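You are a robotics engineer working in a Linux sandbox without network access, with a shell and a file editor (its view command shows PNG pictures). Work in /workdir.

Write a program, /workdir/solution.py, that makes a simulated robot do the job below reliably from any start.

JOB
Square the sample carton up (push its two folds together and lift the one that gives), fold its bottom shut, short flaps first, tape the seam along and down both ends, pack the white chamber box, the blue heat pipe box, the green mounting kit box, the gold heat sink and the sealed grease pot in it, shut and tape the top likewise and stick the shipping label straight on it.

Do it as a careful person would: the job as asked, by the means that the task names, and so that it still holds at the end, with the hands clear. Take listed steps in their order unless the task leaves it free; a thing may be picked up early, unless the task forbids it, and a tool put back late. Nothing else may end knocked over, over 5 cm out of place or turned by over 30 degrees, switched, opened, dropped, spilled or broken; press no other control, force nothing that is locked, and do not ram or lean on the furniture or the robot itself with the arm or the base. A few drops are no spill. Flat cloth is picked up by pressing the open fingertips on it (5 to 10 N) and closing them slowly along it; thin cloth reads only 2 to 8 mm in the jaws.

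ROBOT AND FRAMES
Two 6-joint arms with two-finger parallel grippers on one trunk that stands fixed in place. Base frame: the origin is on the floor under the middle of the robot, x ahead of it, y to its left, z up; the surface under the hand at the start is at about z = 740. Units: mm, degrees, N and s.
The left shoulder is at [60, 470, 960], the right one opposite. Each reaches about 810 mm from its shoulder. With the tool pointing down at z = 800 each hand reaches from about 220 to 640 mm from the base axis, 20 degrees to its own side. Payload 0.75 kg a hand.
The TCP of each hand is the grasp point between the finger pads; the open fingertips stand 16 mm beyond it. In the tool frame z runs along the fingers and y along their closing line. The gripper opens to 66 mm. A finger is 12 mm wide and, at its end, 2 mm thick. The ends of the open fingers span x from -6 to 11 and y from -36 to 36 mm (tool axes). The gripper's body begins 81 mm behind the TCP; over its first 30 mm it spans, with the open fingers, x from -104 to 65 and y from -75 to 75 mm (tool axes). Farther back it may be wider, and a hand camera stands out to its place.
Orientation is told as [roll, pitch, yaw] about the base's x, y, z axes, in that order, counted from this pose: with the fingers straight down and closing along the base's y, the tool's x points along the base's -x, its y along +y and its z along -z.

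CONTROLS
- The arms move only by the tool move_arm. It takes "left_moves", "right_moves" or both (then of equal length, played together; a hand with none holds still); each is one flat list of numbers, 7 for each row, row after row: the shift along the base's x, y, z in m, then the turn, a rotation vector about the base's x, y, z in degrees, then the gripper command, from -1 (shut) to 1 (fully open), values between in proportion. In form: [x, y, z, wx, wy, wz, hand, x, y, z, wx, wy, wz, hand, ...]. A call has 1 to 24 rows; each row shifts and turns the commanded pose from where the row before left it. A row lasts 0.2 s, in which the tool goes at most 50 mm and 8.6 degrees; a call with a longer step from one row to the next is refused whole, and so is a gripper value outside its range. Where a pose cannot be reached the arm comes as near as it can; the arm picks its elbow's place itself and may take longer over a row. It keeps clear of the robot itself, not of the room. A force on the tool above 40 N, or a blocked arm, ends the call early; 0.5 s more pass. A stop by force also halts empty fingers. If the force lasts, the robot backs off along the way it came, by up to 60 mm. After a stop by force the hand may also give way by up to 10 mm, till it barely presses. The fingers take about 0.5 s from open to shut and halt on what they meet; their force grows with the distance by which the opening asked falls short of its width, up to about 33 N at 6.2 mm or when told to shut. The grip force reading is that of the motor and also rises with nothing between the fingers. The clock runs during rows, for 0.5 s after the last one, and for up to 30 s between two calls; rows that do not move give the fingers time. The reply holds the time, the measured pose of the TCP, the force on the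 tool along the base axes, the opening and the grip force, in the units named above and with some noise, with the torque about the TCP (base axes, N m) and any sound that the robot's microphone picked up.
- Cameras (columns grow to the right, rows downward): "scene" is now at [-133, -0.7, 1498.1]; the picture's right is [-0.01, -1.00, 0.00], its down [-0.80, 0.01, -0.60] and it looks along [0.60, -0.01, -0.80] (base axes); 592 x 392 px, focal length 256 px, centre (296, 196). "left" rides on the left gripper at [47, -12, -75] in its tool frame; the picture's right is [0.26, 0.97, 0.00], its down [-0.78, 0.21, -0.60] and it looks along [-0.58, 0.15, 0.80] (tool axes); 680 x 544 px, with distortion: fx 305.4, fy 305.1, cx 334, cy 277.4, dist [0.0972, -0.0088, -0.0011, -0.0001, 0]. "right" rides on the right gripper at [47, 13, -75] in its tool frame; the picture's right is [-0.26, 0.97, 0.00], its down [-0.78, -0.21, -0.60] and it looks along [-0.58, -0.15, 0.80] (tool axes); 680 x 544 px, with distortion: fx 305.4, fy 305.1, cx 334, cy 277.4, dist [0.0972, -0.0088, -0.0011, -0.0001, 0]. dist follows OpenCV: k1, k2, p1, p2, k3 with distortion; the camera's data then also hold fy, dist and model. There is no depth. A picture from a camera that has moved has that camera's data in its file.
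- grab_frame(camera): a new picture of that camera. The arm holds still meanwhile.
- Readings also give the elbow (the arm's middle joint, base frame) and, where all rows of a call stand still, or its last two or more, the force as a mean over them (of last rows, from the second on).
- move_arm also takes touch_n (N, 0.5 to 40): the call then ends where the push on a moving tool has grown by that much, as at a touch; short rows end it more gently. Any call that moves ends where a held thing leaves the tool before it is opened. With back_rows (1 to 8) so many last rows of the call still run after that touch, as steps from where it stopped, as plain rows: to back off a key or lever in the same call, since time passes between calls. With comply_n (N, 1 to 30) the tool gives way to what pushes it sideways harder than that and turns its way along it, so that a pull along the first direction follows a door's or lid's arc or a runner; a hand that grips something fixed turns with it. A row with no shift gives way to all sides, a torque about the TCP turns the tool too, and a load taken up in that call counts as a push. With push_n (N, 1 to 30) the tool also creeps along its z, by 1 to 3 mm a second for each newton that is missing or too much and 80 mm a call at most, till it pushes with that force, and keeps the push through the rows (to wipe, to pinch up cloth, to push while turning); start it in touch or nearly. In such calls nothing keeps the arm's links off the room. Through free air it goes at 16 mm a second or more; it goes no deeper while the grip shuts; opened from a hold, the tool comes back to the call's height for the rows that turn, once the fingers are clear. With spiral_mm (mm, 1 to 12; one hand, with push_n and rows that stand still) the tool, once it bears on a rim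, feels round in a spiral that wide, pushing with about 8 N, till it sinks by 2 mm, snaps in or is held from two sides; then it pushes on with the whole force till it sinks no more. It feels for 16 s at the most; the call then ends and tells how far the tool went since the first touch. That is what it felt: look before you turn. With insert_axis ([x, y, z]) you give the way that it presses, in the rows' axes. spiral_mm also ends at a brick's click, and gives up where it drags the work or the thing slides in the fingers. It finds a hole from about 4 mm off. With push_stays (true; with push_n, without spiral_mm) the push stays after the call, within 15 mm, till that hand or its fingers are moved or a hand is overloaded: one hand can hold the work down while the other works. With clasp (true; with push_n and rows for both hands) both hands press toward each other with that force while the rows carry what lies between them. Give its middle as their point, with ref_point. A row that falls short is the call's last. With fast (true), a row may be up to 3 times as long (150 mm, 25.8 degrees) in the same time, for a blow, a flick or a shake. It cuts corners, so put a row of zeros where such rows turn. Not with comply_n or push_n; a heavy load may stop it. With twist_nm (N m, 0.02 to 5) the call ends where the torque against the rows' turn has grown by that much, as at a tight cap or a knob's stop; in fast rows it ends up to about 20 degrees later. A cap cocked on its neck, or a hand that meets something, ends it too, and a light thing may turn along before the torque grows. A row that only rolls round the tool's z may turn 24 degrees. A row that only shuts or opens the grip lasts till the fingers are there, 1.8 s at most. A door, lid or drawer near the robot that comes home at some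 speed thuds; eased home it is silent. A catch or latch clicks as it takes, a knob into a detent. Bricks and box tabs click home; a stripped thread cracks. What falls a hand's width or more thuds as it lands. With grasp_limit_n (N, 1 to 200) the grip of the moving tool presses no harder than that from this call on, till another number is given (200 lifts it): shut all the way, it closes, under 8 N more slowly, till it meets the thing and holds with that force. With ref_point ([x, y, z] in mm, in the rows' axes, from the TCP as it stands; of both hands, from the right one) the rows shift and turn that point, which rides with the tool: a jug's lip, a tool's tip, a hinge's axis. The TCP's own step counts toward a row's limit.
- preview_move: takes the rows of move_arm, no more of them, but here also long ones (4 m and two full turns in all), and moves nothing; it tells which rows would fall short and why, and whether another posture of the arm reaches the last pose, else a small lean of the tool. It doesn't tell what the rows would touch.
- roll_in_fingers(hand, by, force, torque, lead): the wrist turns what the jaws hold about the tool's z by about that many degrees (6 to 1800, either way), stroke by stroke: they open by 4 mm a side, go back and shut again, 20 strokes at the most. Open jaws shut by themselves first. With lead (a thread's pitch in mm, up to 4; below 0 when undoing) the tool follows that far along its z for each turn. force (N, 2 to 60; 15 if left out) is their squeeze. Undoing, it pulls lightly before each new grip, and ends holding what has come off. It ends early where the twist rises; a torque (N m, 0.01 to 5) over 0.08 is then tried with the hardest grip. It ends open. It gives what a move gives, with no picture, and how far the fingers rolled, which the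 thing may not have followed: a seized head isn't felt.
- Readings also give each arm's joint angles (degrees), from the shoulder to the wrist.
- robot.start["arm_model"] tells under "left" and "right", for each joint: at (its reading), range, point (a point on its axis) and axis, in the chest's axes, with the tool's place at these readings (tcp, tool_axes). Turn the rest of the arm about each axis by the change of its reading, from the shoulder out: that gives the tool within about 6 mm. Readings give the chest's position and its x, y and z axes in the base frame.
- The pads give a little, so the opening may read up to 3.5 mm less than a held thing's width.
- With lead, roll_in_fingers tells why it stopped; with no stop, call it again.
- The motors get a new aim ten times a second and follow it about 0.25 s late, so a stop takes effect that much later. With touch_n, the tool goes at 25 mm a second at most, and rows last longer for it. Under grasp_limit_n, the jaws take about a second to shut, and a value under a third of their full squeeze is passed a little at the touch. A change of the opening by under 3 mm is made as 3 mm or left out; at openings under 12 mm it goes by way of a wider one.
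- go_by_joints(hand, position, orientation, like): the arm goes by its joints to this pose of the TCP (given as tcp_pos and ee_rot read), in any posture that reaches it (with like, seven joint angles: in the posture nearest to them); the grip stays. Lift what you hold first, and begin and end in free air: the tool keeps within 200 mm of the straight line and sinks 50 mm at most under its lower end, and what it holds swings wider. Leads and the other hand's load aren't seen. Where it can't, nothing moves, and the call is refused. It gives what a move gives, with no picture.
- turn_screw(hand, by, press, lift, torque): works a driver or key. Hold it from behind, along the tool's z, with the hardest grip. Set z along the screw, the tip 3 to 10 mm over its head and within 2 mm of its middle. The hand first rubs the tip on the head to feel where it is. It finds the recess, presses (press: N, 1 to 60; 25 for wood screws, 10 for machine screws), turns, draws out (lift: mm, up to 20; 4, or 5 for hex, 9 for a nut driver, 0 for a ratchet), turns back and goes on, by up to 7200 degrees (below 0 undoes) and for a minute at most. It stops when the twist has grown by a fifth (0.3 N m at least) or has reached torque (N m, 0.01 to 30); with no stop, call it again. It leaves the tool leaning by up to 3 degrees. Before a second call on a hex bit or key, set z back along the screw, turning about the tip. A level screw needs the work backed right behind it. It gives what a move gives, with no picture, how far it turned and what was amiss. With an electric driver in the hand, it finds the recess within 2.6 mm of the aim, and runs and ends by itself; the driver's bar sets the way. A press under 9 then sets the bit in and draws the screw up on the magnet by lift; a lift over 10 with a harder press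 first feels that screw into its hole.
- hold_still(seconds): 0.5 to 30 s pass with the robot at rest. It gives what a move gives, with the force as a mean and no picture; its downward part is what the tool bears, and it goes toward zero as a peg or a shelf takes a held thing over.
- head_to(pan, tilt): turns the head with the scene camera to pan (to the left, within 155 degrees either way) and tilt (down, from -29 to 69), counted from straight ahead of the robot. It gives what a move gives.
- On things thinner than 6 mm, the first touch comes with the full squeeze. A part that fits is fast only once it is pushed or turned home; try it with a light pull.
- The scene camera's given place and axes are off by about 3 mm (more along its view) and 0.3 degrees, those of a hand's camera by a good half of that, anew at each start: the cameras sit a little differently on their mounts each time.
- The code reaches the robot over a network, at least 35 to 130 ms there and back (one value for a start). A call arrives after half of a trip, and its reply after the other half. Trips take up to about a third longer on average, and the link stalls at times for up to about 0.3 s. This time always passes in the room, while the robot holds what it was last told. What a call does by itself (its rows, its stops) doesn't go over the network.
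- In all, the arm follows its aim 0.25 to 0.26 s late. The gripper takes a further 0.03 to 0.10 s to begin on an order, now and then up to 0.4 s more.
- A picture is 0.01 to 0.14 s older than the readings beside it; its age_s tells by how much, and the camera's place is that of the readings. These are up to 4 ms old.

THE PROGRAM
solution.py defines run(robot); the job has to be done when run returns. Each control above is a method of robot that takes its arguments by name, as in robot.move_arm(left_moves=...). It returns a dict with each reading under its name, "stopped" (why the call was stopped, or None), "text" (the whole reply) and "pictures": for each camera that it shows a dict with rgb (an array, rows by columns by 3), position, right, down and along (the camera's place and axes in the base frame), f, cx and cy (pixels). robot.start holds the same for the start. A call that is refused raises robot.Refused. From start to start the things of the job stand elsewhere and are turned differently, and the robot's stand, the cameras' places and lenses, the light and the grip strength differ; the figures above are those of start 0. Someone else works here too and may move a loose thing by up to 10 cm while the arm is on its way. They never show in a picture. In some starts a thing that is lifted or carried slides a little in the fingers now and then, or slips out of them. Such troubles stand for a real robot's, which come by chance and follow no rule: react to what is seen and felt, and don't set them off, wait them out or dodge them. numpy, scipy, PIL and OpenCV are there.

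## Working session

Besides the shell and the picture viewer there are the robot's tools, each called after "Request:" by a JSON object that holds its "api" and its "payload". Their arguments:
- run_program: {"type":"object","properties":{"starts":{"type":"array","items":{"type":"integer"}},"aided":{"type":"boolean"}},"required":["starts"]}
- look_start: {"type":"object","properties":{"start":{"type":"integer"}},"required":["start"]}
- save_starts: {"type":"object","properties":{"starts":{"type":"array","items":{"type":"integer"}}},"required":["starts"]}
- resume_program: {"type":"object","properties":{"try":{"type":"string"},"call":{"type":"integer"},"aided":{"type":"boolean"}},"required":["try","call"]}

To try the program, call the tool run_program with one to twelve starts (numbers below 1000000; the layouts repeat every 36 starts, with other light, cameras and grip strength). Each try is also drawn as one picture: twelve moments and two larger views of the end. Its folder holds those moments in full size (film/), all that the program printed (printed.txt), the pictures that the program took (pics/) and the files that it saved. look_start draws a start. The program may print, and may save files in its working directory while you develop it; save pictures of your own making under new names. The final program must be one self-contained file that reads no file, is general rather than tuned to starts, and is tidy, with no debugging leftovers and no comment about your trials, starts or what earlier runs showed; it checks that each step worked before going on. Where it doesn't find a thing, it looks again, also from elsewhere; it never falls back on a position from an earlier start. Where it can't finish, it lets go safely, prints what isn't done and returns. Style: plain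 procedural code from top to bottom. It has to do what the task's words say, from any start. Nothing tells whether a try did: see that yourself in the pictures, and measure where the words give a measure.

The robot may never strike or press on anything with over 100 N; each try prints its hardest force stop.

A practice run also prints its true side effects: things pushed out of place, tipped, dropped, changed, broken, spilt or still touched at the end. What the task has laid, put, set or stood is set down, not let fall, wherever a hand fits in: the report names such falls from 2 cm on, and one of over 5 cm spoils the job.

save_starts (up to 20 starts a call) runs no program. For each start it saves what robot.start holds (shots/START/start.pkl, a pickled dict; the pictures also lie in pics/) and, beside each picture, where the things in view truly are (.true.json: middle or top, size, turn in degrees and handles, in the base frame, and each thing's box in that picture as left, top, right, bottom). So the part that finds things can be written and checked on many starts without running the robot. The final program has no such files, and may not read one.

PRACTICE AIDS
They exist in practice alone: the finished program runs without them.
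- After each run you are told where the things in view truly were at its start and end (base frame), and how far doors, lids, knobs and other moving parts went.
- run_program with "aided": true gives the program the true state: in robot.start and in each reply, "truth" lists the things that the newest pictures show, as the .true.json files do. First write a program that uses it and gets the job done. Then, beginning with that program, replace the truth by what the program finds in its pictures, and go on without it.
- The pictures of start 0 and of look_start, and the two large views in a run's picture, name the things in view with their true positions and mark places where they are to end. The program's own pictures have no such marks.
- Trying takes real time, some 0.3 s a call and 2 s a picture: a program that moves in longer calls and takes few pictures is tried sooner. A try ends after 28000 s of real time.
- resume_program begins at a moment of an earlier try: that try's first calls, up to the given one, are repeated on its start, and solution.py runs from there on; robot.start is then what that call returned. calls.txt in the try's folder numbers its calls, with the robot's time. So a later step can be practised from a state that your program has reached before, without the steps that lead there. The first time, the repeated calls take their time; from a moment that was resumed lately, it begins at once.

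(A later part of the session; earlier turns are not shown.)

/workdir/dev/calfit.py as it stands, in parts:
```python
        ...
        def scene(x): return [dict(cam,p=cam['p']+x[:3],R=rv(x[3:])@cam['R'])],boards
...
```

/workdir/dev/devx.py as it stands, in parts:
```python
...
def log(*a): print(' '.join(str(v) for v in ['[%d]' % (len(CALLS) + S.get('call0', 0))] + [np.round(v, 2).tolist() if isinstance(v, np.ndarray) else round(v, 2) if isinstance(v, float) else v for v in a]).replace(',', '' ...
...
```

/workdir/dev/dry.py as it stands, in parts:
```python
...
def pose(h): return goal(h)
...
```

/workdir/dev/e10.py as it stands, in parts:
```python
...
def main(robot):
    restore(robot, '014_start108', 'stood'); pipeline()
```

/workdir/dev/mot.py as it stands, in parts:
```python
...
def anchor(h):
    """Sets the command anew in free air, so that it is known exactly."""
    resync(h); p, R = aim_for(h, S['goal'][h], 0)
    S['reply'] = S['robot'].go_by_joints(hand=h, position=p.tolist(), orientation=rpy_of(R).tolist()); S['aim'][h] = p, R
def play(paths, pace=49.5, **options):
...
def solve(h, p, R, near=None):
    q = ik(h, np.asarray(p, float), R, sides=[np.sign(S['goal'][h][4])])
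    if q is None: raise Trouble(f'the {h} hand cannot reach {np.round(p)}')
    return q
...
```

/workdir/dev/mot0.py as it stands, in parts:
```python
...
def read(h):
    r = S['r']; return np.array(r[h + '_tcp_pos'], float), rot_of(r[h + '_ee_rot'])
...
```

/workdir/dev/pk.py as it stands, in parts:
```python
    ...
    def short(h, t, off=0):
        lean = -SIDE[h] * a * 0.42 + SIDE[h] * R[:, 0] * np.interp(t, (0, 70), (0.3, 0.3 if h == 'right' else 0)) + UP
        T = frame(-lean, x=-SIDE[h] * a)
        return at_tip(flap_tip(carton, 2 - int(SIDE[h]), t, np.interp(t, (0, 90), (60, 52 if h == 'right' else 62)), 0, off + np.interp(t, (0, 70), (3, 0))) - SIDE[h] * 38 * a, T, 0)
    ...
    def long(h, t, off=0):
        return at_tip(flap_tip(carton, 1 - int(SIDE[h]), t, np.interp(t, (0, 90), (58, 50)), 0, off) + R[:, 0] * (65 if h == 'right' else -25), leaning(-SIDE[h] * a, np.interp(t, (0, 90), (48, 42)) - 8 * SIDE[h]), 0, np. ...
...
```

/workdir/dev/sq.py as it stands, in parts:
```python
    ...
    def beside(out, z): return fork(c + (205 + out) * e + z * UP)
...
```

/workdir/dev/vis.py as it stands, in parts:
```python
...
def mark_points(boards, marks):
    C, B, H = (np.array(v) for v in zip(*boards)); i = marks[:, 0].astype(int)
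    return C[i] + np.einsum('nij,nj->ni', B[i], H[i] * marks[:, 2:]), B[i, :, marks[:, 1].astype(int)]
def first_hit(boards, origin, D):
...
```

View /workdir/v/a.png

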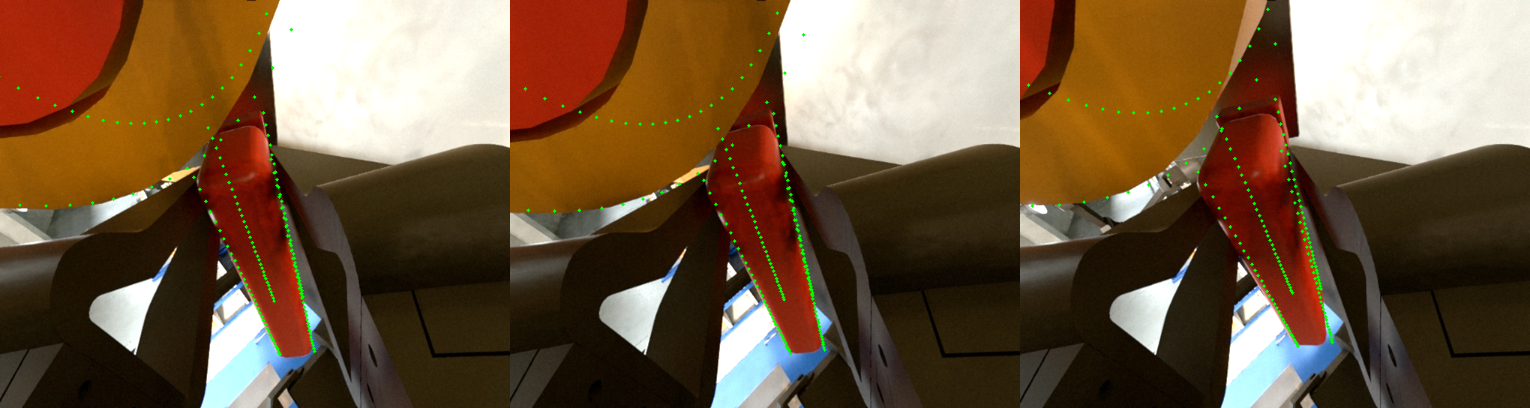

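```bash
mkdir -p /workdir/fin; cd /workdir/fin; cat > 1_geometry.py <<'E'
import cv2
import numpy as np
from scipy.ndimage import map_coordinates
from scipy.optimize import least_squares
from scipy.spatial.transform import Rotation
HANDS = ('left', 'right')
SIDE = {'left': -1.0, 'right': 1.0}
DOWN = np.diag([-1.0, 1.0, -1.0])
UP = np.array([0.0, 0.0, 1.0])
LIMITS = np.array([[-175, 175], [-104, 70], [2, 178], [-175, 175], [-105, 126], [-175, 175]], float)
TABLE = 740.0
LONG, WIDE, CARD, FLAP = 240.0, 170.0, 3.9, 86.3
HALF = (50.7, 46.8, 50.7, 46.8)
TOP, END = HALF[0] + CARD / 2, (LONG + CARD) / 2
S = {}
class Trouble(Exception):
    """A step did not work."""
def need(condition, complaint):
    if not condition: raise Trouble(complaint)
def A(*values): return np.array(values, float)
def unit(v): return np.asarray(v, float) / np.linalg.norm(v)
def cos(degrees): return np.cos(np.radians(degrees))
def sin(degrees): return np.sin(np.radians(degrees))
def wrap(angle, period=360): return (angle + period / 2) % period - period / 2
def Rx(a): return A((1, 0, 0), (0, cos(a), -sin(a)), (0, sin(a), cos(a)))
def Ry(a): return A((cos(a), 0, sin(a)), (0, 1, 0), (-sin(a), 0, cos(a)))
def Rz(a): return A((cos(a), -sin(a), 0), (sin(a), cos(a), 0), (0, 0, 1))
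def turn_by(vector): return cv2.Rodrigues(np.radians(np.asarray(vector, float)))[0]
def turn_of(R): return np.degrees(Rotation.from_matrix(R).as_rotvec())
def yaw_of(R): return np.degrees(np.arctan2(R[1, 0], R[0, 0]))
def rot_of(rpy): return Rotation.from_euler('xyz', rpy, degrees=True).as_matrix() @ DOWN
def rpy_of(R): return Rotation.from_matrix(R @ DOWN).as_euler('xyz', degrees=True)
def frame(z, y=None, x=None):
    """The axes that have this z, and their y or x as near as can be to the given one."""
    z = unit(z)
    if y is None: y = np.cross(z, x)
    y = unit(y - z * (y @ z))
    return np.column_stack([np.cross(y, z), y, z])
def other(h): return HANDS[h == 'left']
def shoulder(h): return A(60, -470 * SIDE[h], 960)
def chain(h, q):
    """The tool's place and axes at joint angles q, and a point on each joint's axis with that axis."""
    R1 = Rz(q[0]); R2 = R1 @ Ry(q[1]); R3 = R2 @ Ry(q[2]); R4 = R3 @ Rz(q[3]); R5 = R4 @ Ry(q[4]); R6 = R5 @ Rz(q[5])
    base = shoulder(h); elbow = base + R2 @ A(59.55, 0, 300); wrist = elbow + 300 * R3[:, 2]
    axes = A(R1[:, 2], R2[:, 1], R3[:, 1], R4[:, 2], R5[:, 1], R6[:, 2])
    return wrist + 199.7 * R6[:, 2], R6, A(base, base, elbow, elbow, wrist, wrist), axes
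def fk(h, q): return chain(h, q)[:2]
def ik(h, pose, bend=1, margin=1.0):
    """Joint angles for a pose with the wrist bent the given way (1 or -1), or None."""
    p, R = pose[:2]; wrist = p - 199.7 * R[:, 2] - shoulder(h)
    upper, crook = np.hypot(59.55, 300), np.arctan2(59.55, 300)
    c = (wrist @ wrist - upper ** 2 - 300 ** 2) / (600 * upper)
    if abs(c) > 0.995: return None
    elbow = np.arccos(c)
    lift = np.arctan2(np.hypot(*wrist[:2]), wrist[2]) - np.arctan2(300 * np.sin(elbow), upper + 300 * c) - crook
    arm = np.degrees([np.arctan2(wrist[1], wrist[0]), lift, elbow + crook])
    M = (Rz(arm[0]) @ Ry(arm[1] + arm[2])).T @ R
    roll, spin = np.arctan2(bend * M[1, 2], bend * M[0, 2]), np.arctan2(bend * M[2, 1], -bend * M[2, 0])
    q = np.concatenate([arm, np.degrees([roll, bend * np.arccos(np.clip(M[2, 2], -1, 1)), spin])])
    return q if np.all(q > LIMITS[:, 0] + margin) and np.all(q < LIMITS[:, 1] - margin) else None
def block(low, high): return (A(*low) + A(*high)) / 2, np.eye(3), (A(*high) - A(*low)) / 2
def placed(boxes, p, R): return [(p + R @ middle, R @ axes, half) for middle, axes, half in boxes]
def grown(boxes, by): return [(middle, axes, half + by) for middle, axes, half in boxes]
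def corners(half, middle=(0, 0, 0)): return A(*middle) + np.array([(x, y, z) for x in (-1, 1) for y in (-1, 1) for z in (-1, 1)]) * half
def ring(x, y, z, radius): return np.array([(x + radius * cos(t), y + radius * sin(t), z) for t in range(0, 360, 15)])
def box_gap(points, boxes):
    """How far each point lies outside the nearest box. A box is (middle, axes, half sizes)."""
    middle, axes, half = (np.array(v) for v in zip(*boxes))
    d = np.abs((points.reshape(1, -1, 3) - middle[:, None]) @ axes) - half[:, None]
    return (np.linalg.norm(np.maximum(d, 0), axis=-1) + np.minimum(d.max(-1), 0)).min(0).reshape(points.shape[:-1])
def first_hit(boxes, origin, ways):
    """How many lengths each ray goes till it meets a box."""
    middle, axes, half = (np.array(v) for v in zip(*boxes))
    start = np.einsum('bij,bi->bj', axes, origin - middle)[:, None]; way = ways @ axes; way[np.abs(way) < 1e-9] = 1e-9
    one, two = (-half[:, None] - start) / way, (half[:, None] - start) / way
    enter, leave = np.minimum(one, two).max(2), np.maximum(one, two).min(2)
    return np.where((enter <= leave) & (enter > 0), enter, np.inf).min(0)
def carton_boards(angle, lower=0, long=(0, 0), short=(0, 0)):
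    """Walls and flaps as boxes, with x along the first long wall and z along the tube.

    angle is that between the walls; lower, long and short tell how far the flaps at -z and at +z are folded in.
    """
    u = A(cos(angle), sin(angle), 0); x = A(1, 0, 0); lift = A(0, CARD * max(0.0, u[0]) / 2, 0); boards = []
    walls = ((x, -u * WIDE / 2 - lift, LONG, long[0]), (u, x * LONG / 2 - lift, WIDE, short[0]), (-x, u * WIDE / 2 + lift, LONG, long[1]), (-u, -x * LONG / 2 + lift, WIDE, short[1]))
    for (along, middle, length, upper), half in zip(walls, HALF):
        inward = np.cross(UP, along)
        boards.append((middle, np.column_stack([along, inward, UP]), A(length / 2 + CARD / 2 * (angle > 30), CARD / 2, half)))
        for end, fold in ((-UP, lower), (UP, upper)):
            out = end * cos(fold) + inward * sin(fold)
            boards.append((middle + end * half + out * FLAP / 2, np.column_stack([along, np.cross(out, along), out]), A(length / 2 - CARD, CARD / 2, FLAP / 2)))
    return boards
def lying(x, y, yaw, angle=2):
    """A carton is (middle, axes, angle between its walls). This one lies on a long wall, its bottom towards the robot."""
    return A(x, y, TABLE + CARD / 2 * (1 + max(0, cos(angle))) + WIDE / 2 * sin(angle)), Rz(yaw) @ Rx(90), angle
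def standing(x, y, yaw, angle=90, up=0):
    """The carton on the edges of its top flaps."""
    return A(x, y, TABLE + FLAP + HALF[0] + up), Rz(yaw), angle
def upright(x, y, yaw, angle=90):
    """The carton on its taped bottom."""
    return A(x, y, TABLE + TOP), Rz(yaw), angle
def shape(carton, long=(0, 0), short=(0, 0)):
    on_bottom = carton[1][2, 2] > 0.9 and carton[0][2] < TABLE + FLAP
    return placed(carton_boards(carton[2], 90 * on_bottom, long, short), *carton[:2])
E
cat > 2_vision.py <<'E'
SIZES = {'white': A(100, 56, 28), 'gold': A(70, 50, 30), 'green': A(70, 45, 30), 'pot': A(43, 43, 34), 'blue': A(170, 34, 26)}
AREA = (190, 770, -640, 620)
def camera_of(picture):
    """A camera's place and lens, with its picture and maps of how light and how brown it is."""
    u, _, v = np.linalg.svd(np.column_stack([picture['right'], picture['down'], picture['along']]).astype(float))
    rgb = np.asarray(picture['rgb'], np.float32); soft = cv2.GaussianBlur(rgb, (0, 0), 0.7); red, blue, light = soft[..., 0], soft[..., 2], soft.max(2)
    grey = (light > 90) & (light < 248) & (red < 1.45 * blue) & (blue < 1.3 * red)
    warm = red - blue * (np.median(red[grey] / blue[grey]) if grey.sum() > 100 else 1.1)
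    lens = A((picture['f'], 0, picture['cx']), (0, picture.get('fy', picture['f']), picture['cy']), (0, 0, 1))
    return dict(p=A(*picture['position']), R=u @ v, lens=lens, dist=A(*picture.get('dist', [0] * 5)), rgb=rgb, warm=warm, share=warm / (red + 12), light=light, dark=0.3 * np.percentile(light, 90), blind=[])
def project(cam, points):
    """The pixels at which points show; those behind the camera fall outside its picture."""
    c = (np.asarray(points, float) - cam['p']) @ cam['R']; z = np.maximum(c[..., 2], 1e-3); x, y = c[..., 0] / z, c[..., 1] / z
    k1, k2, p1, p2 = cam['dist'][:4]; r2 = np.minimum(x * x + y * y, 3.5); gain = 1 + k1 * r2 + k2 * r2 * r2
    bent = np.stack([x * gain + 2 * p1 * x * y + p2 * (r2 + 2 * x * x), y * gain + p1 * (r2 + 2 * y * y) + 2 * p2 * x * y], -1)
    return bent * cam['lens'].diagonal()[:2] + cam['lens'][:2, 2]
def rays(cam, pixels):
    flat = cv2.undistortPoints(np.asarray(pixels, float).reshape(-1, 1, 2), cam['lens'], cam['dist']).reshape(-1, 2)
    ways = np.column_stack([flat, np.ones(len(flat))]) @ cam['R'].T
    return ways / np.linalg.norm(ways, axis=1, keepdims=True)
def sample(image, pixels):
    pixels = np.clip(pixels, -9, 9999).astype(np.float32)
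    return cv2.remap(image, pixels[..., 0], pixels[..., 1], cv2.INTER_LINEAR)
def level_grid(z, box, cell):
    X, Y = np.meshgrid(np.arange(box[0], box[1], cell), np.arange(box[2], box[3], cell), indexing='ij')
    return np.stack([X, Y, np.full(X.shape, float(z))], -1)
def top_view(cam, image, z, box, cell):
    """The picture laid on the level plane at height z; rows run along x and columns along y."""
    return sample(image, project(cam, level_grid(z, box, cell)))
def balanced(cam):
    """The picture with the bare table's colour as (1, 1, 1)."""
    if 'even' not in cam:
        seen = top_view(cam, cam['rgb'], TABLE, (230, 680, -560, 440), 6).reshape(-1, 3); light = seen.max(1)
        bare = seen[(light > cam['dark']) & (light < 1.7 * seen.min(1))]
        cam['even'] = (cam['rgb'] + 0.5) / (np.median(bare, 0) if len(bare) > 20 else np.float32(150))
    return cam['even']
def edge_marks(boards, gap):
    """Points along the boards' edges: board, axis of the edge, and place in shares of the half sizes."""
    marks = []
    for i, (_, _, half) in enumerate(boards):
        for k in np.flatnonzero(half > 5):
            n = max(2, int(2 * half[k] / gap))
            marks += [(i, k, *np.roll([(j + 0.5) / n * 2 - 1, a, b], k)) for a in (-1, 1) for b in (-1, 1) for j in range(n)]
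    return np.array(marks)
def mark_points(boards, marks):
    middle, axes, half = (np.array(v) for v in zip(*boards)); i = marks[:, 0].astype(int)
    return middle[i] + np.einsum('nij,nj->ni', axes[i], half[i] * marks[:, 2:]), axes[i, :, marks[:, 1].astype(int)]
def outline(cam, boards, marks):
    """The marks that lie on the boards' outline in this picture, their pixels and the outward directions there."""
    points, along = mark_points(boards, marks); sight = points - cam['p']; far = np.linalg.norm(sight, axis=1); pixels = project(cam, points)
    keep = np.all((pixels > 3) & (pixels < A(*cam['light'].shape[::-1]) - 4), axis=1) & (sight @ cam['R'][:, 2] > 0.45 * far)
    points, along, sight, far, pixels, marks = (v[keep] for v in (points, along, sight, far, pixels, marks))
    out = np.cross(sight / far[:, None], along); size = np.linalg.norm(out, axis=1); out /= np.maximum(size, 1e-6)[:, None]
    hit = [np.isfinite(first_hit(boards, cam['p'], sight + out * by)) for by in (0.25, -0.25, 6, -6)]
    out *= np.where(hit[0], -1, 1)[:, None]
    keep = (hit[0] != hit[1]) & np.where(hit[0], ~hit[3], ~hit[2]) & (size > 0.25)
    normal = (project(cam, points + along) - pixels)[:, ::-1] * A(1, -1); normal /= np.linalg.norm(normal, axis=1, keepdims=True) + 1e-9
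    normal *= np.sign(((project(cam, points + out) - pixels) * normal).sum(1))[:, None]
    return marks[keep], pixels[keep], normal[keep]
def card_edges(cam, pixels, normal, reach):
    """Whether brown card ends within reach of each pixel, along its normal, and how far off."""
    steps = np.arange(-reach - 4, reach + 4.1, 0.5); at = pixels[:, None] + normal[:, None] * steps[:, None]
    warm, share, light = (map_coordinates(cam[k], [at[..., 1], at[..., 0]], order=1, cval=0) for k in ('warm', 'share', 'light'))
    i = np.arange(8, len(steps) - 8)
    inside = (share[:, i - 5] > 0.22) & (share[:, i - 8] > 0.22) & (warm[:, i - 5] > 12)
    outside = (share[:, i + 7] < np.minimum(0.25, 0.6 * share[:, i - 6])) & (light[:, i + 7] > cam['dark'])
    a, b, c = (warm[:, i + j - 2] - warm[:, i + j + 2] for j in (-1, 0, 1))
    score = np.where(inside & outside & (b >= a) & (b >= c), b * (1 - 0.3 * np.abs(steps[i]) / reach), 0)
    best = np.arange(len(pixels)), score.argmax(1)
    return score[best] > 4, steps[i][best[1]] + 0.25 * (a - c)[best] / np.minimum((a - 2 * b + c)[best], -1e-6)
def fit_outline(scene, guess, spread, reaches, gap=14):
    """Fits x so that the outline of scene(x) = (cameras, boards) lies on the card's edge. Also tells what share of it does."""
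    x = A(*guess); spread = A(*spread); marks = edge_marks(scene(x)[1], gap)
    def miss(x):
        cams, boards = scene(x)
        return np.concatenate([((project(cam, mark_points(boards, m)[0]) - at) * normal).sum(1) for cam, (m, at, normal) in zip(cams, found)])
    for reach in reaches:
        cams, boards = scene(x); found = []; shown = 0
        for cam in cams:
            m, pixels, normal = outline(cam, boards, marks)
            good, off = card_edges(cam, pixels, normal, reach) if len(m) else (np.zeros(0, bool), np.zeros(0))
            found.append((m[good], (pixels + normal * off[:, None])[good], normal[good]))
            shown += (map_coordinates(cam['light'], (pixels + 3.5 * normal).T[::-1], order=1) > cam['dark']).sum()
        error = miss(x)
        if len(error) < 12: return x, 0.0
        J = np.column_stack([(miss(x + d) - error) / 0.01 for d in np.diag(spread) * 0.01]); step = np.zeros(len(x)); soft = max(0.6, reach / 4)
        for _ in range(6):
            weight = 1 / (1 + ((error + J @ step) / soft) ** 2) / (2 * soft) ** 2
            step = np.linalg.solve(J.T @ (J * weight[:, None]) + np.eye(len(x)), -J.T @ (weight * error) - (x - guess) / spread)
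        x = x + step * spread
    return x, (np.abs(miss(x)) < 1.5).sum() / max(shown, 20)
def search_outline(cam, boards, middle, shifts, turns):
    """The shift on the table and the turn about middle that lay the outline best round brown card: score, x, y, turn."""
    marks, _, normal = outline(cam, boards, edge_marks(boards, 14)); points = mark_points(boards, marks)[0] - middle; best = (-9, 0, 0, 0)
    card = np.where(cam['light'] < cam['dark'], 0.5, cam['share'] > 0.22).astype(np.float32)
    for turn in turns:
        pixels = project(cam, (middle + shifts)[:, None] + points @ Rz(turn).T); out = 2.5 * normal @ Rz(turn)[:2, :2]
        score = (sample(card, pixels - out) - sample(card, pixels + out)).mean(1)
        best = max(best, (score.max(), *shifts[score.argmax(), :2], turn))
    return best
def find_flat(cam):
    """Where the flat carton lies, as (x, y, yaw), or None."""
    card = np.where(cam['light'] < cam['dark'], 0, np.where((cam['share'] > 0.25) & (cam['share'] < 0.68), 1, -1)).astype(np.float32)
    box, cell = (-20, 800, -560, 400), 5; seen = top_view(cam, card, TABLE + 12, box, cell); best = (2200, None)
    u, v = (np.indices((113, 113)) - 56) * cell
    for yaw in range(-140, -39, 3):
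        along, across = np.abs(u * cos(yaw) + v * sin(yaw)), np.abs(v * cos(yaw) - u * sin(yaw))
        mask = 2 * ((along < 205) & (across < 137)) - 1 * ((along < 225) & (across < 157))
        score = cv2.filter2D(seen, -1, mask.astype(np.float32), borderType=cv2.BORDER_CONSTANT); i, j = np.unravel_index(score.argmax(), score.shape)
        if score[i, j] > best[0]: best = score[i, j], A(box[0] + i * cell, box[2] + j * cell, yaw)
    if best[1] is None: return None
    place, share = fit_outline(lambda x: ([cam], shape(lying(*x))), best[1], [20, 20, 5], [6, 4, 3])
    return place if share > 0.3 else None
def find_carton(cam, posture, near, angles, long, short):
    """Fits x, y, yaw, the walls' angle and the long flaps' folds, close to near. Also tells how well that fits."""
    shifts = level_grid(0, (-132, 133, -132, 133), 6).reshape(-1, 3); tried = []
    for angle in angles:
        carton = posture(*near, angle); score, *move = search_outline(cam, shape(carton, (long, long), (short, short)), carton[0], shifts, range(-30, 31, 5))
        tried.append((score, *(A(*near) + move), angle, long, long))
    spread = [10, 10, 4, 12 if posture is lying else 2] + [12 if long % 90 else 4] * 2
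    return fit_outline(lambda x: ([cam], shape(posture(*x[:4]), x[4:], (short, short))), A(*max(tried)[1:]), spread, [6, 4, 3, 2], gap=9)
def find_leaflet(cam):
    """The leaning instruction board, told by its nine drawings of the carton: a list with its box, or an empty one."""
    drawings = A((153, 220), (51, 225), (-52, 229), (-151, 231), (153, 135), (52, 139), (-49, 129), (101, 50), (-100, 49))
    spots = np.vstack([middle + ring(0, 0, 0, 1)[::2, :2] * size for size in (A(14, 12), A(24, 20), A(52, 44)) for middle in drawings])
    weight = np.repeat(A(1.5, 1.5, -3), len(spots) // 3) / len(spots); even = balanced(cam)
    brown = np.clip((even[..., 0] - even[..., 2]) / (even[..., 0] + 0.1) / 0.2, 0, 1); feet = level_grid(TABLE, (560, 880, -240, 280), 6).reshape(-1, 3); best = (0.3, [])
    for yaw in range(-12, 13, 3):
        R = Rz(yaw) @ Ry(29); score = sample(brown, project(cam, feet[:, None] + spots @ R[:, 1:].T)) @ weight
        if score.max() > best[0]: best = score.max(), [(feet[score.argmax()] + 150 * R[:, 2], R, A(6, 214, 154))]
    return best[1]
def find_table(cam):
    """The x of the table's near edge, as far as it can be seen, and the y of its left edge."""
    light = np.log(cam['light'] + 20)
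    rise = np.median(np.diff(top_view(cam, light, TABLE, (190, 340, -300, 400), 4), axis=0), axis=1)
    drop = -np.median(np.diff(top_view(cam, light, TABLE, (290, 560, 340, 760), 4), axis=1), axis=0)
    near = np.flatnonzero(np.convolve(rise, np.ones(3), 'same') > 0.12)
    return 190.0 + 4 * near.max(initial=0), 342.0 + 4 * np.convolve(drop, np.ones(3), 'same').argmax()
def solid(name, x, y, yaw):
    """The box that a thing on the table fills; the label's is that of its feeder."""
    R = Rz(yaw)
    if name == 'gun': return A(x, y, TABLE + 29), R, A(154, 62, 29)
    if name == 'label': return A(x, y, TABLE + 38) + R @ A(0, 26, 0), R, A(60, 59, 38)
    return A(x, y, TABLE + SIZES[name][2] / 2), R, SIZES[name] / 2
def looks_of(name):
    """The height at which a thing is matched, and its convex parts that stand out: colour, points from there, weight."""
    if name == 'label': return 75, [('light', corners(A(38, 57, 0)), 1), ('shade', corners(A(60, 59, 37), (0, 26, -38)), 0.4)]
    if name == 'gun':
        roll = np.vstack([ring(33, 8, z, 54) for z in (-23, 25)])
        return 29, [('red', corners(A(64, 9.5, 14), (-89, -17, 0)), 1), ('red', ring(33, 8, 27, 35), 0.6), ('warm', roll, 0.5)]
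    size = SIZES[name]
    if name == 'pot': return size[2], [('bright', corners(A(15.5, 9.5, 0)), 1), ('rim', ring(0, 0, 0, 21.5), 0.5)]
    if name == 'white': return size[2], [('bright', corners(size * A(0.5, 0.5, 0)), 1)]
    return size[2], [(name, corners(size / 2, (0, 0, -size[2] / 2)), 1)]
def evidence(view, colour, cell, blur):
    """A map whose sum over a shape is the length of the shape's outline that bounds a patch of that colour."""
    r, g, b = view.transpose(2, 0, 1); light = view.max(2); square = np.ones((2 * int(1 + blur / cell) + 1,) * 2)
    shares = {'blue': b - np.maximum(r, g), 'green': g - np.maximum(r, b), 'gold': np.minimum(r, 1.5 * g) - 1.6 * b, 'red': r - 1.25 * np.maximum(g, b), 'warm': r - 1.2 * b}
    if colour in shares:
        field, soft, least = np.clip(shares[colour] / (light + 0.1) / 0.25, 0, 1), 0.25, 0.1
        if colour in SIZES: field = cv2.morphologyEx(field, cv2.MORPH_CLOSE, np.ones((2 * int(4 / cell) + 1,) * 2))
    elif colour in ('bright', 'rim'): field, soft, least = np.log(view.min(2) + 0.08), 0.05, 0.2
    else: field, soft, least = np.log(view.min(2) + 0.5) * (1 if colour == 'light' else -1), 0.12, 0
    known = cv2.erode((cv2.medianBlur(light, 3) > least).astype(np.uint8), square)
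    slope = np.array(np.gradient(cv2.GaussianBlur(field, (0, 0), blur / cell))) * 2.5 * blur / cell
    slope *= known / np.sqrt((slope ** 2).sum(0) + soft ** 2)
    return np.hypot(*slope) if colour == 'rim' else -np.gradient(slope[0], axis=0) - np.gradient(slope[1], axis=1)
def scores(cam, name, box, cell, yaws, hide, floor):
    """What share of a thing's outline one picture shows, for each yaw and each place in the box."""
    height, parts = looks_of(name); z = floor + height; eye = cam['p'] - A(box[0] + box[1], box[2] + box[3], 2 * z) / 2
    def seen(points, yaw): return (eye + (points @ Rz(yaw).T - eye) * eye[2] / (eye[2] - points[:, 2:]))[:, :2]
    if eye[2] < 45: return 0
    n = int((max(np.abs(seen(points, yaw)).max() for _, points, _ in parts for yaw in yaws) + 14) / cell)
    size = level_grid(z, box, cell).shape; wide = (box[0] - n * cell, box[0] + (size[0] + n - 0.5) * cell, box[2] - n * cell, box[2] + (size[1] + n - 0.5) * cell)
    view = top_view(cam, balanced(cam), z, wide, cell); coarse = level_grid(z, wide, 3 * cell)
    hidden = (first_hit(hide + cam['blind'], cam['p'], coarse.reshape(-1, 3) - cam['p']) < 1).reshape(coarse.shape[:2])
    view[np.kron(hidden, np.ones((3, 3), bool))[:len(view), :view.shape[1]]] = 0
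    if not view.any(): return 0
    blur = max(cell, 0.55 * np.linalg.norm(eye) / cam['lens'][0, 0], 1.2)
    maps = {colour: evidence(view, colour, cell, blur).astype(np.float32) for colour, _, _ in parts}; result = []
    for yaw in yaws:
        score = total = 0
        for colour, points, weight in parts:
            hull = cv2.convexHull((seen(points, yaw)[:, ::-1] / cell + n).astype(np.float32)); length = cv2.arcLength(hull, True)
            fine = np.zeros((4 * (2 * n + 1),) * 2, np.float32); hull = np.round((hull * 4 + 1.5) * 16).astype(np.int32)
            if colour == 'rim': cv2.polylines(fine, [hull], True, 1, shift=4); fine *= 16 * length / fine.sum()
            else: cv2.fillConvexPoly(fine, hull, 1, shift=4)
            mask = cv2.resize(fine, (2 * n + 1,) * 2, interpolation=cv2.INTER_AREA)
            score = score + weight * cv2.matchTemplate(maps[colour], mask, cv2.TM_CCORR); total += weight * length
        result.append(score / total)
    return np.array(result)
def locate(cams, name, hide, near=None, by=45, floor=TABLE):
    """(x, y, yaw) of a thing, anywhere on the table or close to near, and how much of it the pictures show together."""
    yaws = {'gun': np.arange(0, 360, 8), 'label': np.arange(-200, -9, 8), 'blue': np.arange(0, 180, 8)}.get(name, np.arange(0, 180, 12))
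    box = AREA if near is None else (near[0] - by, near[0] + by, near[1] - by, near[1] + by)
    for cell, by in ((3 if name in ('pot', 'white') else 4, 20), (2, 5), (1, 0)):
        score = np.zeros((1, 1, 1)) + sum(np.maximum(scores(cam, name, box, cell, yaws, hide, floor) - 0.2, 0) for cam in cams) / 0.8
        k, i, j = np.unravel_index(score.argmax(), score.shape); x, y, yaw = box[0] + i * cell, box[2] + j * cell, yaws[k]
        box = (x - by, x + by + 0.5, y - by, y + by + 0.5)
        if cell == 2: yaws = yaw + np.arange(-7, 8)
        elif name not in SIZES: yaws = yaw + np.arange(-12, 13, 3)
    return A(x, y, yaw), float(score.max())
def gun_in_tool(x):
    """The gun's middle and axes in the tool's frame, from the gripped point's x and z and the gun's pitch and twist."""
    R = Rx(180) @ Ry(x[2]) @ Rz(x[3])
    return -R @ A(x[0], -17, x[1]), R
def find_held_gun(cam, guess):
    """Fits gun_in_tool so that handle and roll fill their red and orange in the hand's picture. Also tells the mean miss."""
    r, g, b = cv2.GaussianBlur(cam['rgb'], (0, 0), 1.5).transpose(2, 0, 1); rows, columns = np.indices(r.shape)
    red = r > 2.2 * np.maximum(g, b) + 12; orange = (r > 3 * b + 15) & (g > 0.42 * r) & (rows < 340) & (columns < 400)
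    tail = (rows > 400) & (columns > 330) & (columns < 440); clear = ~red & ~orange & (tail | (np.minimum(g, b) > 0.6 * r) & (g > 70))
    def border(mask, beside): return mask & (cv2.dilate(beside.astype(np.uint8), np.ones((7, 7))) > 0) & (rows % 3 == 0) & (columns % 3 == 0)
    groups = (border(red & (rows > 260) & (columns > 200), ~red), border(orange, ~orange), border(clear, red & (rows > 260) | orange))
    if min(mask.sum() for mask in groups) < 10: return A(*guess), 99.0
    eye, axes = cam['mount']; depths = np.geomspace(25, 260, 110)[:, None, None]
    samples = [eye + depths * rays(dict(cam, R=axes), np.argwhere(mask)[:, ::-1]) for mask in groups]
    def gaps(points, x):
        middle, R = gun_in_tool(x); p = (points - middle) @ R
        handle = box_gap(p, [(A(-89.5, -17, 0), np.eye(3), A(60.5, 6.5, 12))]) - 4
        roll = np.maximum(np.hypot(p[..., 0] - 33, p[..., 1] - 8) - 54, np.abs(p[..., 2] - 1) - 24)
        return handle.min(0), roll.min(0)
    def miss(x):
        wrong = np.concatenate([gaps(samples[0], x)[0], gaps(samples[1], x)[1], -np.minimum(*gaps(samples[2], x))])
        return np.concatenate([np.maximum(wrong + 0.3, 0), (x - guess) / A(6, 4, 6, 1)])
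    fit = least_squares(miss, guess, loss='soft_l1', f_scale=0.5, diff_step=None, max_nfev=30)
    return fit.x, float(np.minimum(fit.fun[:-4], 5).mean())
E
cat > /workdir/dev/fv.py <<'E'
"""offline helpers for the final code"""
import json,glob,re,sys,pickle,time,os
for f in sorted(glob.glob('/workdir/fin/[1-9]_*.py')): exec(open(f).read())
np.set_printoptions(suppress=True,linewidth=200,precision=1); cv2.setNumThreads(1)
def load(f):
    j=json.load(open(f[:-4]+'.json')); j['rgb']=cv2.imread(f)[:,:,::-1]; return camera_of(j)
def truth(st):
    return {t['name']:t for c in ('scene','left','right') for t in json.load(open(f'/workdir/shots/{st%36}/pics/000_{c}.true.json'))['things']}
def sheet(name,ims,cols):
    ims=[np.clip(i,0,255).astype(np.uint8) for i in ims]; h=max(i.shape[0] for i in ims); w=max(i.shape[1] for i in ims)
    ims=[cv2.copyMakeBorder(i,0,h-i.shape[0],0,w-i.shape[1],0) for i in ims]
    while len(ims)%cols: ims.append(ims[0]*0)
    cv2.imwrite(f'/workdir/v/{name}.png',np.vstack([np.hstack(ims[i:i+cols]) for i in range(0,len(ims),cols)]))
def calls(run): return pickle.load(open(f'/workdir/runs/{run}/calls.pkl','rb'))
def jo(r,h): return np.array(r[h+'_joint angles'],float)[[0,1,3,4,5,6]]*A(SIDE[h],1,1,SIDE[h],1,SIDE[h])
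def run_cams(run):
    fs=[f for f in sorted(glob.glob(f'/workdir/runs/{run}/pics/*.png')) if not f.split('/')[-1].startswith('000')]
    C=calls(run); out=[]; last=None; n=sum(c[0]=='grab_frame' for c in C); fs=fs[len(fs)-n:]
    for i,(name,kw,r,st) in enumerate(C):
        if name!='grab_frame': last=r; continue
        f=fs[len(out)]; h=kw['camera']; raw=load(f); raw.update(name=h,file=f,truth={t['name']:t for t in r.get('truth',[])},reply=last,state=st); p,R=raw['p'],raw['R']; raw['told']=p,R
        if h!='scene' and last is not None:
            raw['q']=jo(last,h); t,T=fk(h,raw['q']); raw['mount']=(T.T@(p-t),T.T@R); t,T=fk(h,raw['q']+st['offset'][h]); p,R=t+T@raw['mount'][0],T@raw['mount'][1]
        fix=st['fix'][h]; out.append(dict(raw,p=p+R@fix[:3],R=R@turn_by(fix[3:])))
    return out
E
cat > /tmp/a.py <<'E'
exec(open('/workdir/dev/fv.py').read())
for run in ('016','017','018','021','023'):
    for cam in run_cams(run+'_start108'):
        if cam['name']=='right' and cam['reply'] and cam['reply']['right_width']<30 and 'red tape gun' in cam['truth']:
            t=time.time(); print(run,*find_held_gun(cam,A(-48,-5,-3,0)),round(time.time()-t,1))
print([tuple(map(int,find_table(load(f'/workdir/shots/{st}/pics/000_scene.png')))) for st in range(36)])
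for run in ('013','014','016','017','022','023','024'):
    for cam in run_cams(run+'_start108'):
        T=cam['truth']; c=T.get('sample carton')
        if cam['name']!='scene' or not c: continue
        g=lambda n:T.get('sample carton '+n,{}).get('now'); ang=g('left wall') or g('right wall') or 90; yaw=c['yaw']-180*(c['yaw']>100)
        post=lying if 45<c['tilt']<135 and 0 else None
        z=c['centre'][2]; post=lying if z<760 else standing if z>850 else upright; end=' bottom' if post is standing else ' top'
        f=[g(w+end+' flap') for w in ('front','back','left')]; p=A(*c['centre'])-post(0,0,yaw,ang)[1]@carton_boards(ang)[0][0]
        t=time.time(); x,sh=find_carton(cam,post,A(p[0]+30,p[1]-40,yaw+12),(2,30,60,90,120) if post is lying else (90,),round((f[0] or 0)/15)*15*(post is not lying),round((f[2] or 0)/30)*30*(post is not lying))
        print(cam['file'][14:17],cam['file'][-13:-10],post.__name__,x[:4]-A(p[0],p[1],yaw,ang),x[4:],f,round(sh,2),round(time.time()-t,1))
E
python3 /tmp/a.py
```

```text
016 [-53.  -21.3  -9.8  -1.5] 0.39254198038667387 1.2
017 [-36.1 -44.4  14.  -34.9] 0.6372977906095695 1.5
018 [-53.  -17.6 -11.5  -0.5] 0.43976292338462375 1.7
021 [-54.1 -18.2 -12.3  -0.6] 0.4321445362227694 1.5
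023 [-57.8 -18.1 -14.6  -0.9] 0.39286075744018223 1.2
[(230, 486), (234, 542), (222, 438), (274, 586), (226, 534), (226, 526), (230, 622), (226, 542), (226, 594), (226, 434), (226, 482), (230, 438), (230, 434), (230, 634), (222, 490), (226, 474), (230, 494), (230, 594), (222, 538), (234, 482), (226, 486), (222, 538), (230, 590), (230, 482), (226, 634), (226, 482), (230, 638), (230, 490), (226, 438), (226, 542), (334, 530), (230, 542), (226, 482), (226, 586), (230, 434), (222, 434)]
013 005 lying [ 21.6 -80.5  -0.2 -87.6] [ 3.6 -0.9] [None, 0.0, None] 1.0 0.8
013 020 lying [-1.7  1.4  0.4 -0.2] [-1.2  0. ] [None, 0.0, -0.0] 0.94 0.8
013 029 lying [-2.2  0.4  0.7 -0.3] [ 0.6 -0.9] [None, 0.0, 0.9] 0.76 0.9
014 023 lying [-1.7  1.1  0.3 -0.4] [-1.1  0. ] [None, 0.0, -0.0] 0.9 0.9
014 032 standing [-16.2  16.2  17.4   3.4] [ 0.  -3.2] [0.2, 0.0, -0.0] 0.53 0.2
014 037 standing [-0.8  0.5  0.5 -0. ] [-2.4  0.2] [-0.7, -0.7, 67.2] 0.93 0.3
014 046 standing [ 4.8 22.4 19.1 -1.6] [-1.9 -1. ] [0.8, 0.4, 67.1] 0.4 0.3
014 050 standing [-3.1  3.2  0.8 -0.2] [4.9 5.7] [6.0, 6.1, 67.4] 0.71 0.3
016 036 standing [-16.3  16.5  17.    3.6] [ 0.  -3.6] [None, 0.0, -0.0] 0.53 0.3
016 043 standing [-0.1  0.6  0.2  0.3] [-3.   0.5] [-0.9, -0.9, 88.1] 0.92 0.2
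016 052 standing [-2.6  0.2  0.   0.7] [-0.7 -1.5] [0.4, 0.1, 87.9] 0.75 0.3
016 058 standing [-3.5 -0.  -0.2  1.7] [52.8 61.4] [51.7, 51.6, 89.1] 0.81 0.3
016 068 standing [-3.7  0.6  0.   1.1] [51.8 42.5] [51.7, 51.6, 89.1] 0.66 0.3
016 078 standing [ 87.6 -16.    3.2   1.7] [90.  88.1] [89.7, 90.2, 90.0] 0.39 0.2
016 080 standing [ 88.1 -16.3   3.3   1.9] [90.  88.4] [88.8, 89.4, 90.0] 0.4 0.2
016 084 standing [ 54.4 -10.2   1.6   1.6] [55.  55.5] [53.1, 66.9, 88.9] 0.35 0.2
016 086 standing [-1.6  1.  -0.5  0.8] [53.9 60.1] [52.9, 66.6, 88.8] 0.8 0.2
017 054 standing [-2.5  0.2 -0.   0.7] [-0.6 -1.4] [0.4, 0.1, 87.9] 0.74 0.3
017 061 standing [-2.3  2.3  0.5  0.1] [49.9 50. ] [51.7, 51.2, 88.1] 0.87 0.2
017 070 standing [-2.   2.   0.3  0.4] [50.8 49.8] [51.7, 51.2, 88.1] 0.88 0.2
017 080 standing [-6.9 10.3  9.8 -1.1] [90.1 90. ] [90.2, 90.3, 90.0] 0.44 0.2
017 082 standing [ 3.8 25.7 19.8 -0.1] [90. 90.] [90.3, 90.3, 90.0] 0.37 0.2
017 086 standing [-2.6  2.4  0.7  0.1] [89.2 89.9] [89.9, 90.0, 89.8] 0.82 0.2
022 114 standing [-2.3  0.4 -0.2  0.5] [88.4 86.8] [90.2, 90.3, 90.0] 0.96 0.2
022 127 upright [-5.5  0.2 -0.1  1.4] [-2.6 -2. ] [-0.9, 0.4, -0.1] 0.98 0.2
023 120 standing [-2.3  0.4 -0.2  0.5] [88.4 87. ] [90.2, 90.3, 90.0] 0.96 0.2
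023 130 upright [-5.9  1.4  0.7  1.4] [-1.4 -2. ] [-0.8, 0.3, -0.1] 0.98 0.4
023 137 upright [-4.3  1.6  0.   0.8] [-47.1 -49.3] [-45.8, -45.3, -0.1] 0.95 0.3
023 217 upright [-3.4  1.8 -0.3  0.8] [-47.1 -49.7] [-45.7, -45.2, -1.5] 0.95 0.3
023 231 upright [-4.3  1.8  0.2  0.9] [49.4 48.4] [51.1, 50.2, 87.7] 0.96 0.3
023 240 upright [-6.3  2.1  0.5  0.2] [44.5 43.2] [51.1, 50.2, None] 0.73 0.3
023 271 upright [-6.   1.7  0.6 -0.1] [90. 90.] [90.2, 90.3, None] 0.69 0.2
024 277 upright [-2.9  1.4  0.6  0.8] [88.4 90. ] [90.2, 90.3, 90.0] 0.99 0.2
```

```bash
cd /workdir/dev; cat >> fv.py <<'E'
def draw(cam,boards,sc=1,reach=3,im=None):
    im=cv2.resize(cam['rgb'][:,:,::-1],None,fx=sc,fy=sc) if im is None else im
    m,uv,n=outline(cam,boards,edge_marks(boards,8))
    if len(m):
        ok,s=card_edges(cam,uv,n,reach)
        for u,o in zip(uv,ok): cv2.circle(im,tuple(np.round((u+0.5)*sc-0.5).astype(int)),1,(0,255,0) if o else (0,0,255),-1)
    return im
E
cat > /tmp/a.py <<'E'
exec(open('/workdir/dev/fv.py').read())
src=open('/workdir/fin/2_vision.py').read(); src=src[src.index('def find_held_gun'):].replace("    fit = least","    return groups,samples,gaps\n    fit = least"); exec(src)
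ims=[]
for run,x in (('021',A(-48.8,-5.8,-4.7,-0.6)),('023',A(-53.8,-6.3,-6.5,0.2))):
    for cam in run_cams(run+'_start108'):
        if cam['name']=='right' and cam['reply'] and cam['reply']['right_width']<30 and 'red tape gun' in cam['truth']:
            G,Sm,gaps=find_held_gun(cam,x); im=np.clip(cam['rgb'][:,:,::-1]*1.3,0,255).astype(np.uint8).copy()
            for k,(m,e) in enumerate(zip(G,(gaps(Sm[0],x)[0],gaps(Sm[1],x)[1],-np.minimum(*gaps(Sm[2],x))))):
                print(run,k,len(e),np.percentile(e,[10,50,75,90,98]))
                for (v,u),ee in zip(np.argwhere(m),e): cv2.circle(im,(int(u),int(v)),1+int(ee>1.5),(255,0,255) if ee>0.5 else (0,255,0) if k<2 else (255,128,0),-1)
            ims.append(im)
cam=[c for c in run_cams('014_start108') if '032' in c['file']][0]
x,sh=find_carton(cam,standing,A(380,-40,-78),(90,),0,0); ims.append(draw(cam,shape(standing(*x[:4]),x[4:]),3)[250:794,600:1200])
sheet('a',ims,3)
E
python3 /tmp/a.py
```

```text
021 0 255 [-2.  -0.9  0.8  4.4  5.8]
021 1 685 [-18.7  -0.8   3.2   6.8   9.3]
021 2 125 [-0.9  0.1  0.5  1.   2.4]
023 0 220 [-2.4  0.3  2.2  4.   4.9]
023 1 524 [-17.6  -2.2   0.9   8.1   9.8]
023 2 99 [-2.  -0.   1.1  2.1  2.9]
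```

View /workdir/v/a.png

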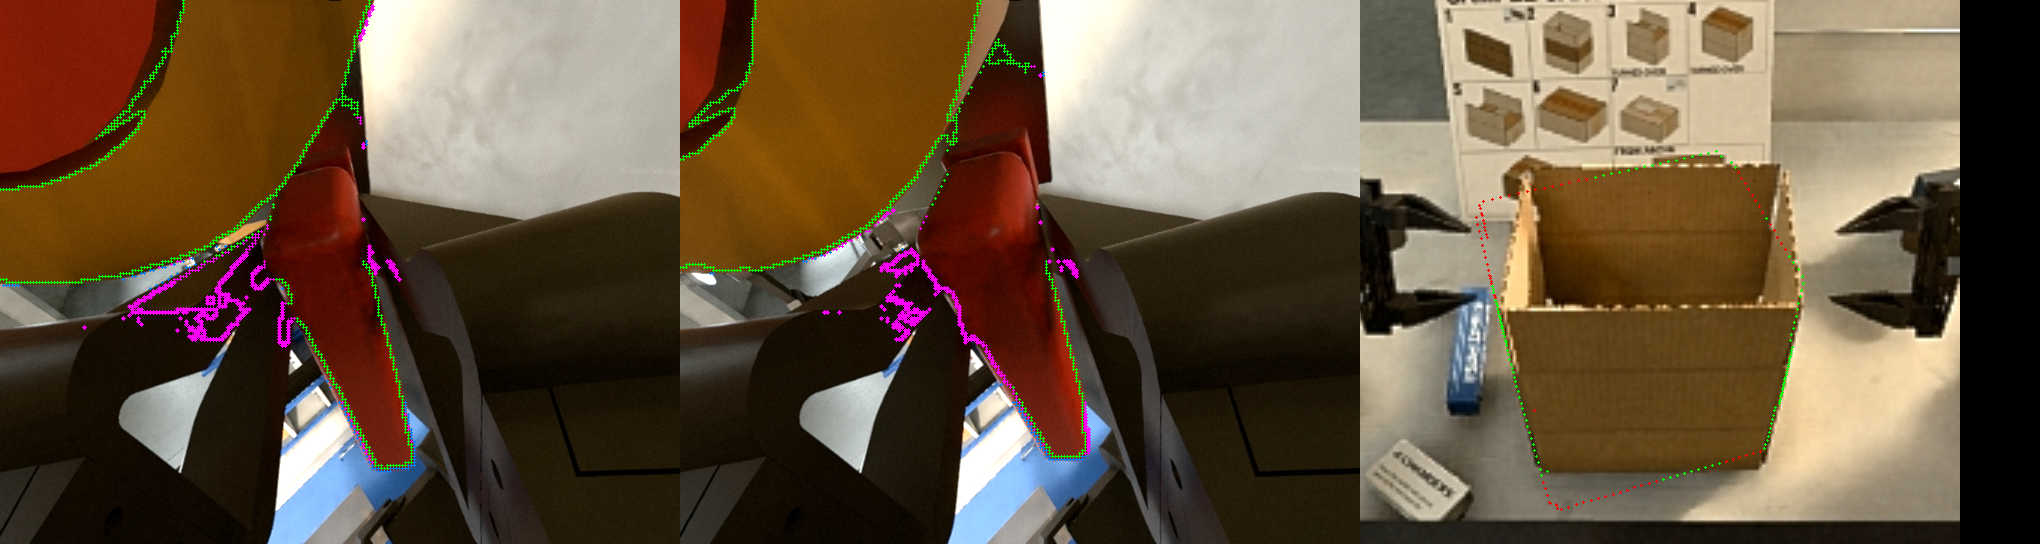

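```bash
cd /workdir/fin; python3 - <<'E'
s=open('2_vision.py').read()
a=s.index('def search_outline'); b=s.index('def find_flat')
s=s[:a]+'''def search_outline(cam, boards, shifts):
    """The shift that lays the boards' outline best round brown card: score, x, y."""
    marks, _, normal = outline(cam, boards, edge_marks(boards, 14)); pixels = project(cam, shifts[:, None] + mark_points(boards, marks)[0])
    card = np.where(cam['light'] < cam['dark'], 0.5, cam['share'] > 0.22).astype(np.float32)
    score = sum(np.sign(-by) * sample(card, pixels + by * normal) for by in (-5, -2, 2, 5)).mean(1) / 2 - np.linalg.norm(shifts, axis=1) / 2500
    return score.max(), *shifts[score.argmax(), :2]
'''+s[b:]
a=s.index("    for angle in angles:\n        carton = posture"); b=s.index("    spread = [10, 10, 4")
s=s[:a]+'''    for angle in angles:
        for turn in range(-30, 31, 5):
            score, x, y = search_outline(cam, shape(posture(near[0], near[1], near[2] + turn, angle), (long, long), (short, short)), shifts)
            tried.append((score - abs(turn) / 600, near[0] + x, near[1] + y, near[2] + turn, angle, long, long))
'''+s[b:]
a=s.index("    red = r > 2.2"); b=s.index("    if min(mask.sum()")
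s=s[:a]+'''    tail = (rows > 350) & (columns > 290) & (columns < 450); head = (rows < 340) & (columns < 400)
    def patch(mask):
        if not mask.any(): return mask
        _, labels, stats, _ = cv2.connectedComponentsWithStats(cv2.morphologyEx((mask & (r > 0.55 * np.median(r[mask]))).astype(np.uint8), cv2.MORPH_OPEN, np.ones((9, 9))))
        return labels == 1 + np.append(stats[1:, cv2.CC_STAT_AREA], 0).argmax()
    def border(mask, beside): return mask & (cv2.dilate(beside.astype(np.uint8), np.ones((7, 7))) > 0) & (rows % 3 == 0) & (columns % 3 == 0)
    red, orange = patch(tail & (r > 2.2 * np.maximum(g, b) + 12)), patch(head & (r > 3 * b + 15) & (g > 0.42 * r))
    groups = (border(red, ~red), border(orange, ~orange), border(~red & (rows > 400), red) | border(~orange & (rows > 170), orange))
'''+s[b:]
s=s.replace("(x - guess) / A(6, 4, 6, 1)","(x - guess) / A(6, 0.7, 6, 1)").replace(", diff_step=None","")
s=s.replace("near = np.flatnonzero(np.convolve(rise, np.ones(3), 'same') > 0.12)","near = np.flatnonzero(np.convolve(rise, np.ones(3), 'same') > 0.2)").replace("(190, 340, -300, 400), 4)","(190, 310, -600, 420), 4)")
open('2_vision.py','w').write(s)
E
cat > /tmp/a.py <<'E'
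exec(open('/workdir/dev/fv.py').read())
for run,tr in (('016',(-48.8,-0.4,3.4)),('017',(-54.6,-4.8,13.7)),('018',(-49.2,-4.9,-4)),('021',(-48.8,-5.8,-4.7)),('023',(-53.8,-6.3,-6.5))):
    for cam in run_cams(run+'_start108'):
        if cam['name']=='right' and cam['reply'] and cam['reply']['right_width']<30 and 'red tape gun' in cam['truth']:
            t=time.time(); print(run,*find_held_gun(cam,A(-48,-5,-3,0)),tr,round(time.time()-t,1))
print([int(find_table(load(f'/workdir/shots/{st}/pics/000_scene.png'))[0]) for st in range(36)])
cam=[c for c in run_cams('014_start108') if '032' in c['file']][0]
print(find_carton(cam,standing,A(380,-40,-78),(90,),0,0))
E
python3 /tmp/a.py
```

```text
016 [-54.6  -5.    1.3  -1.3] 0.10157432029069782 (-48.8, -0.4, 3.4) 0.8
017 [-47.6  -4.6  10.4  -2.1] 0.05868746141407131 (-54.6, -4.8, 13.7) 0.7
018 [-49.6  -4.9  -3.5  -0.4] 0.32724373233726606 (-49.2, -4.9, -4) 0.7
021 [-48.9  -4.5  -4.   -0.5] 0.3915217472716659 (-48.8, -5.8, -4.7) 0.5
023 [-57.5  -8.9  -7.7  -0.6] 0.17297358217320846 (-53.8, -6.3, -6.5) 1.0
[226, 234, 222, 274, 222, 226, 226, 226, 226, 226, 226, 230, 230, 230, 222, 226, 230, 226, 222, 230, 226, 218, 226, 226, 226, 222, 226, 230, 226, 222, 270, 230, 226, 226, 230, 222]
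(array([360.3,  -0.4, -88.9,  87.7,   0. ,   1. ]), np.float64(0.891566265060241))
```

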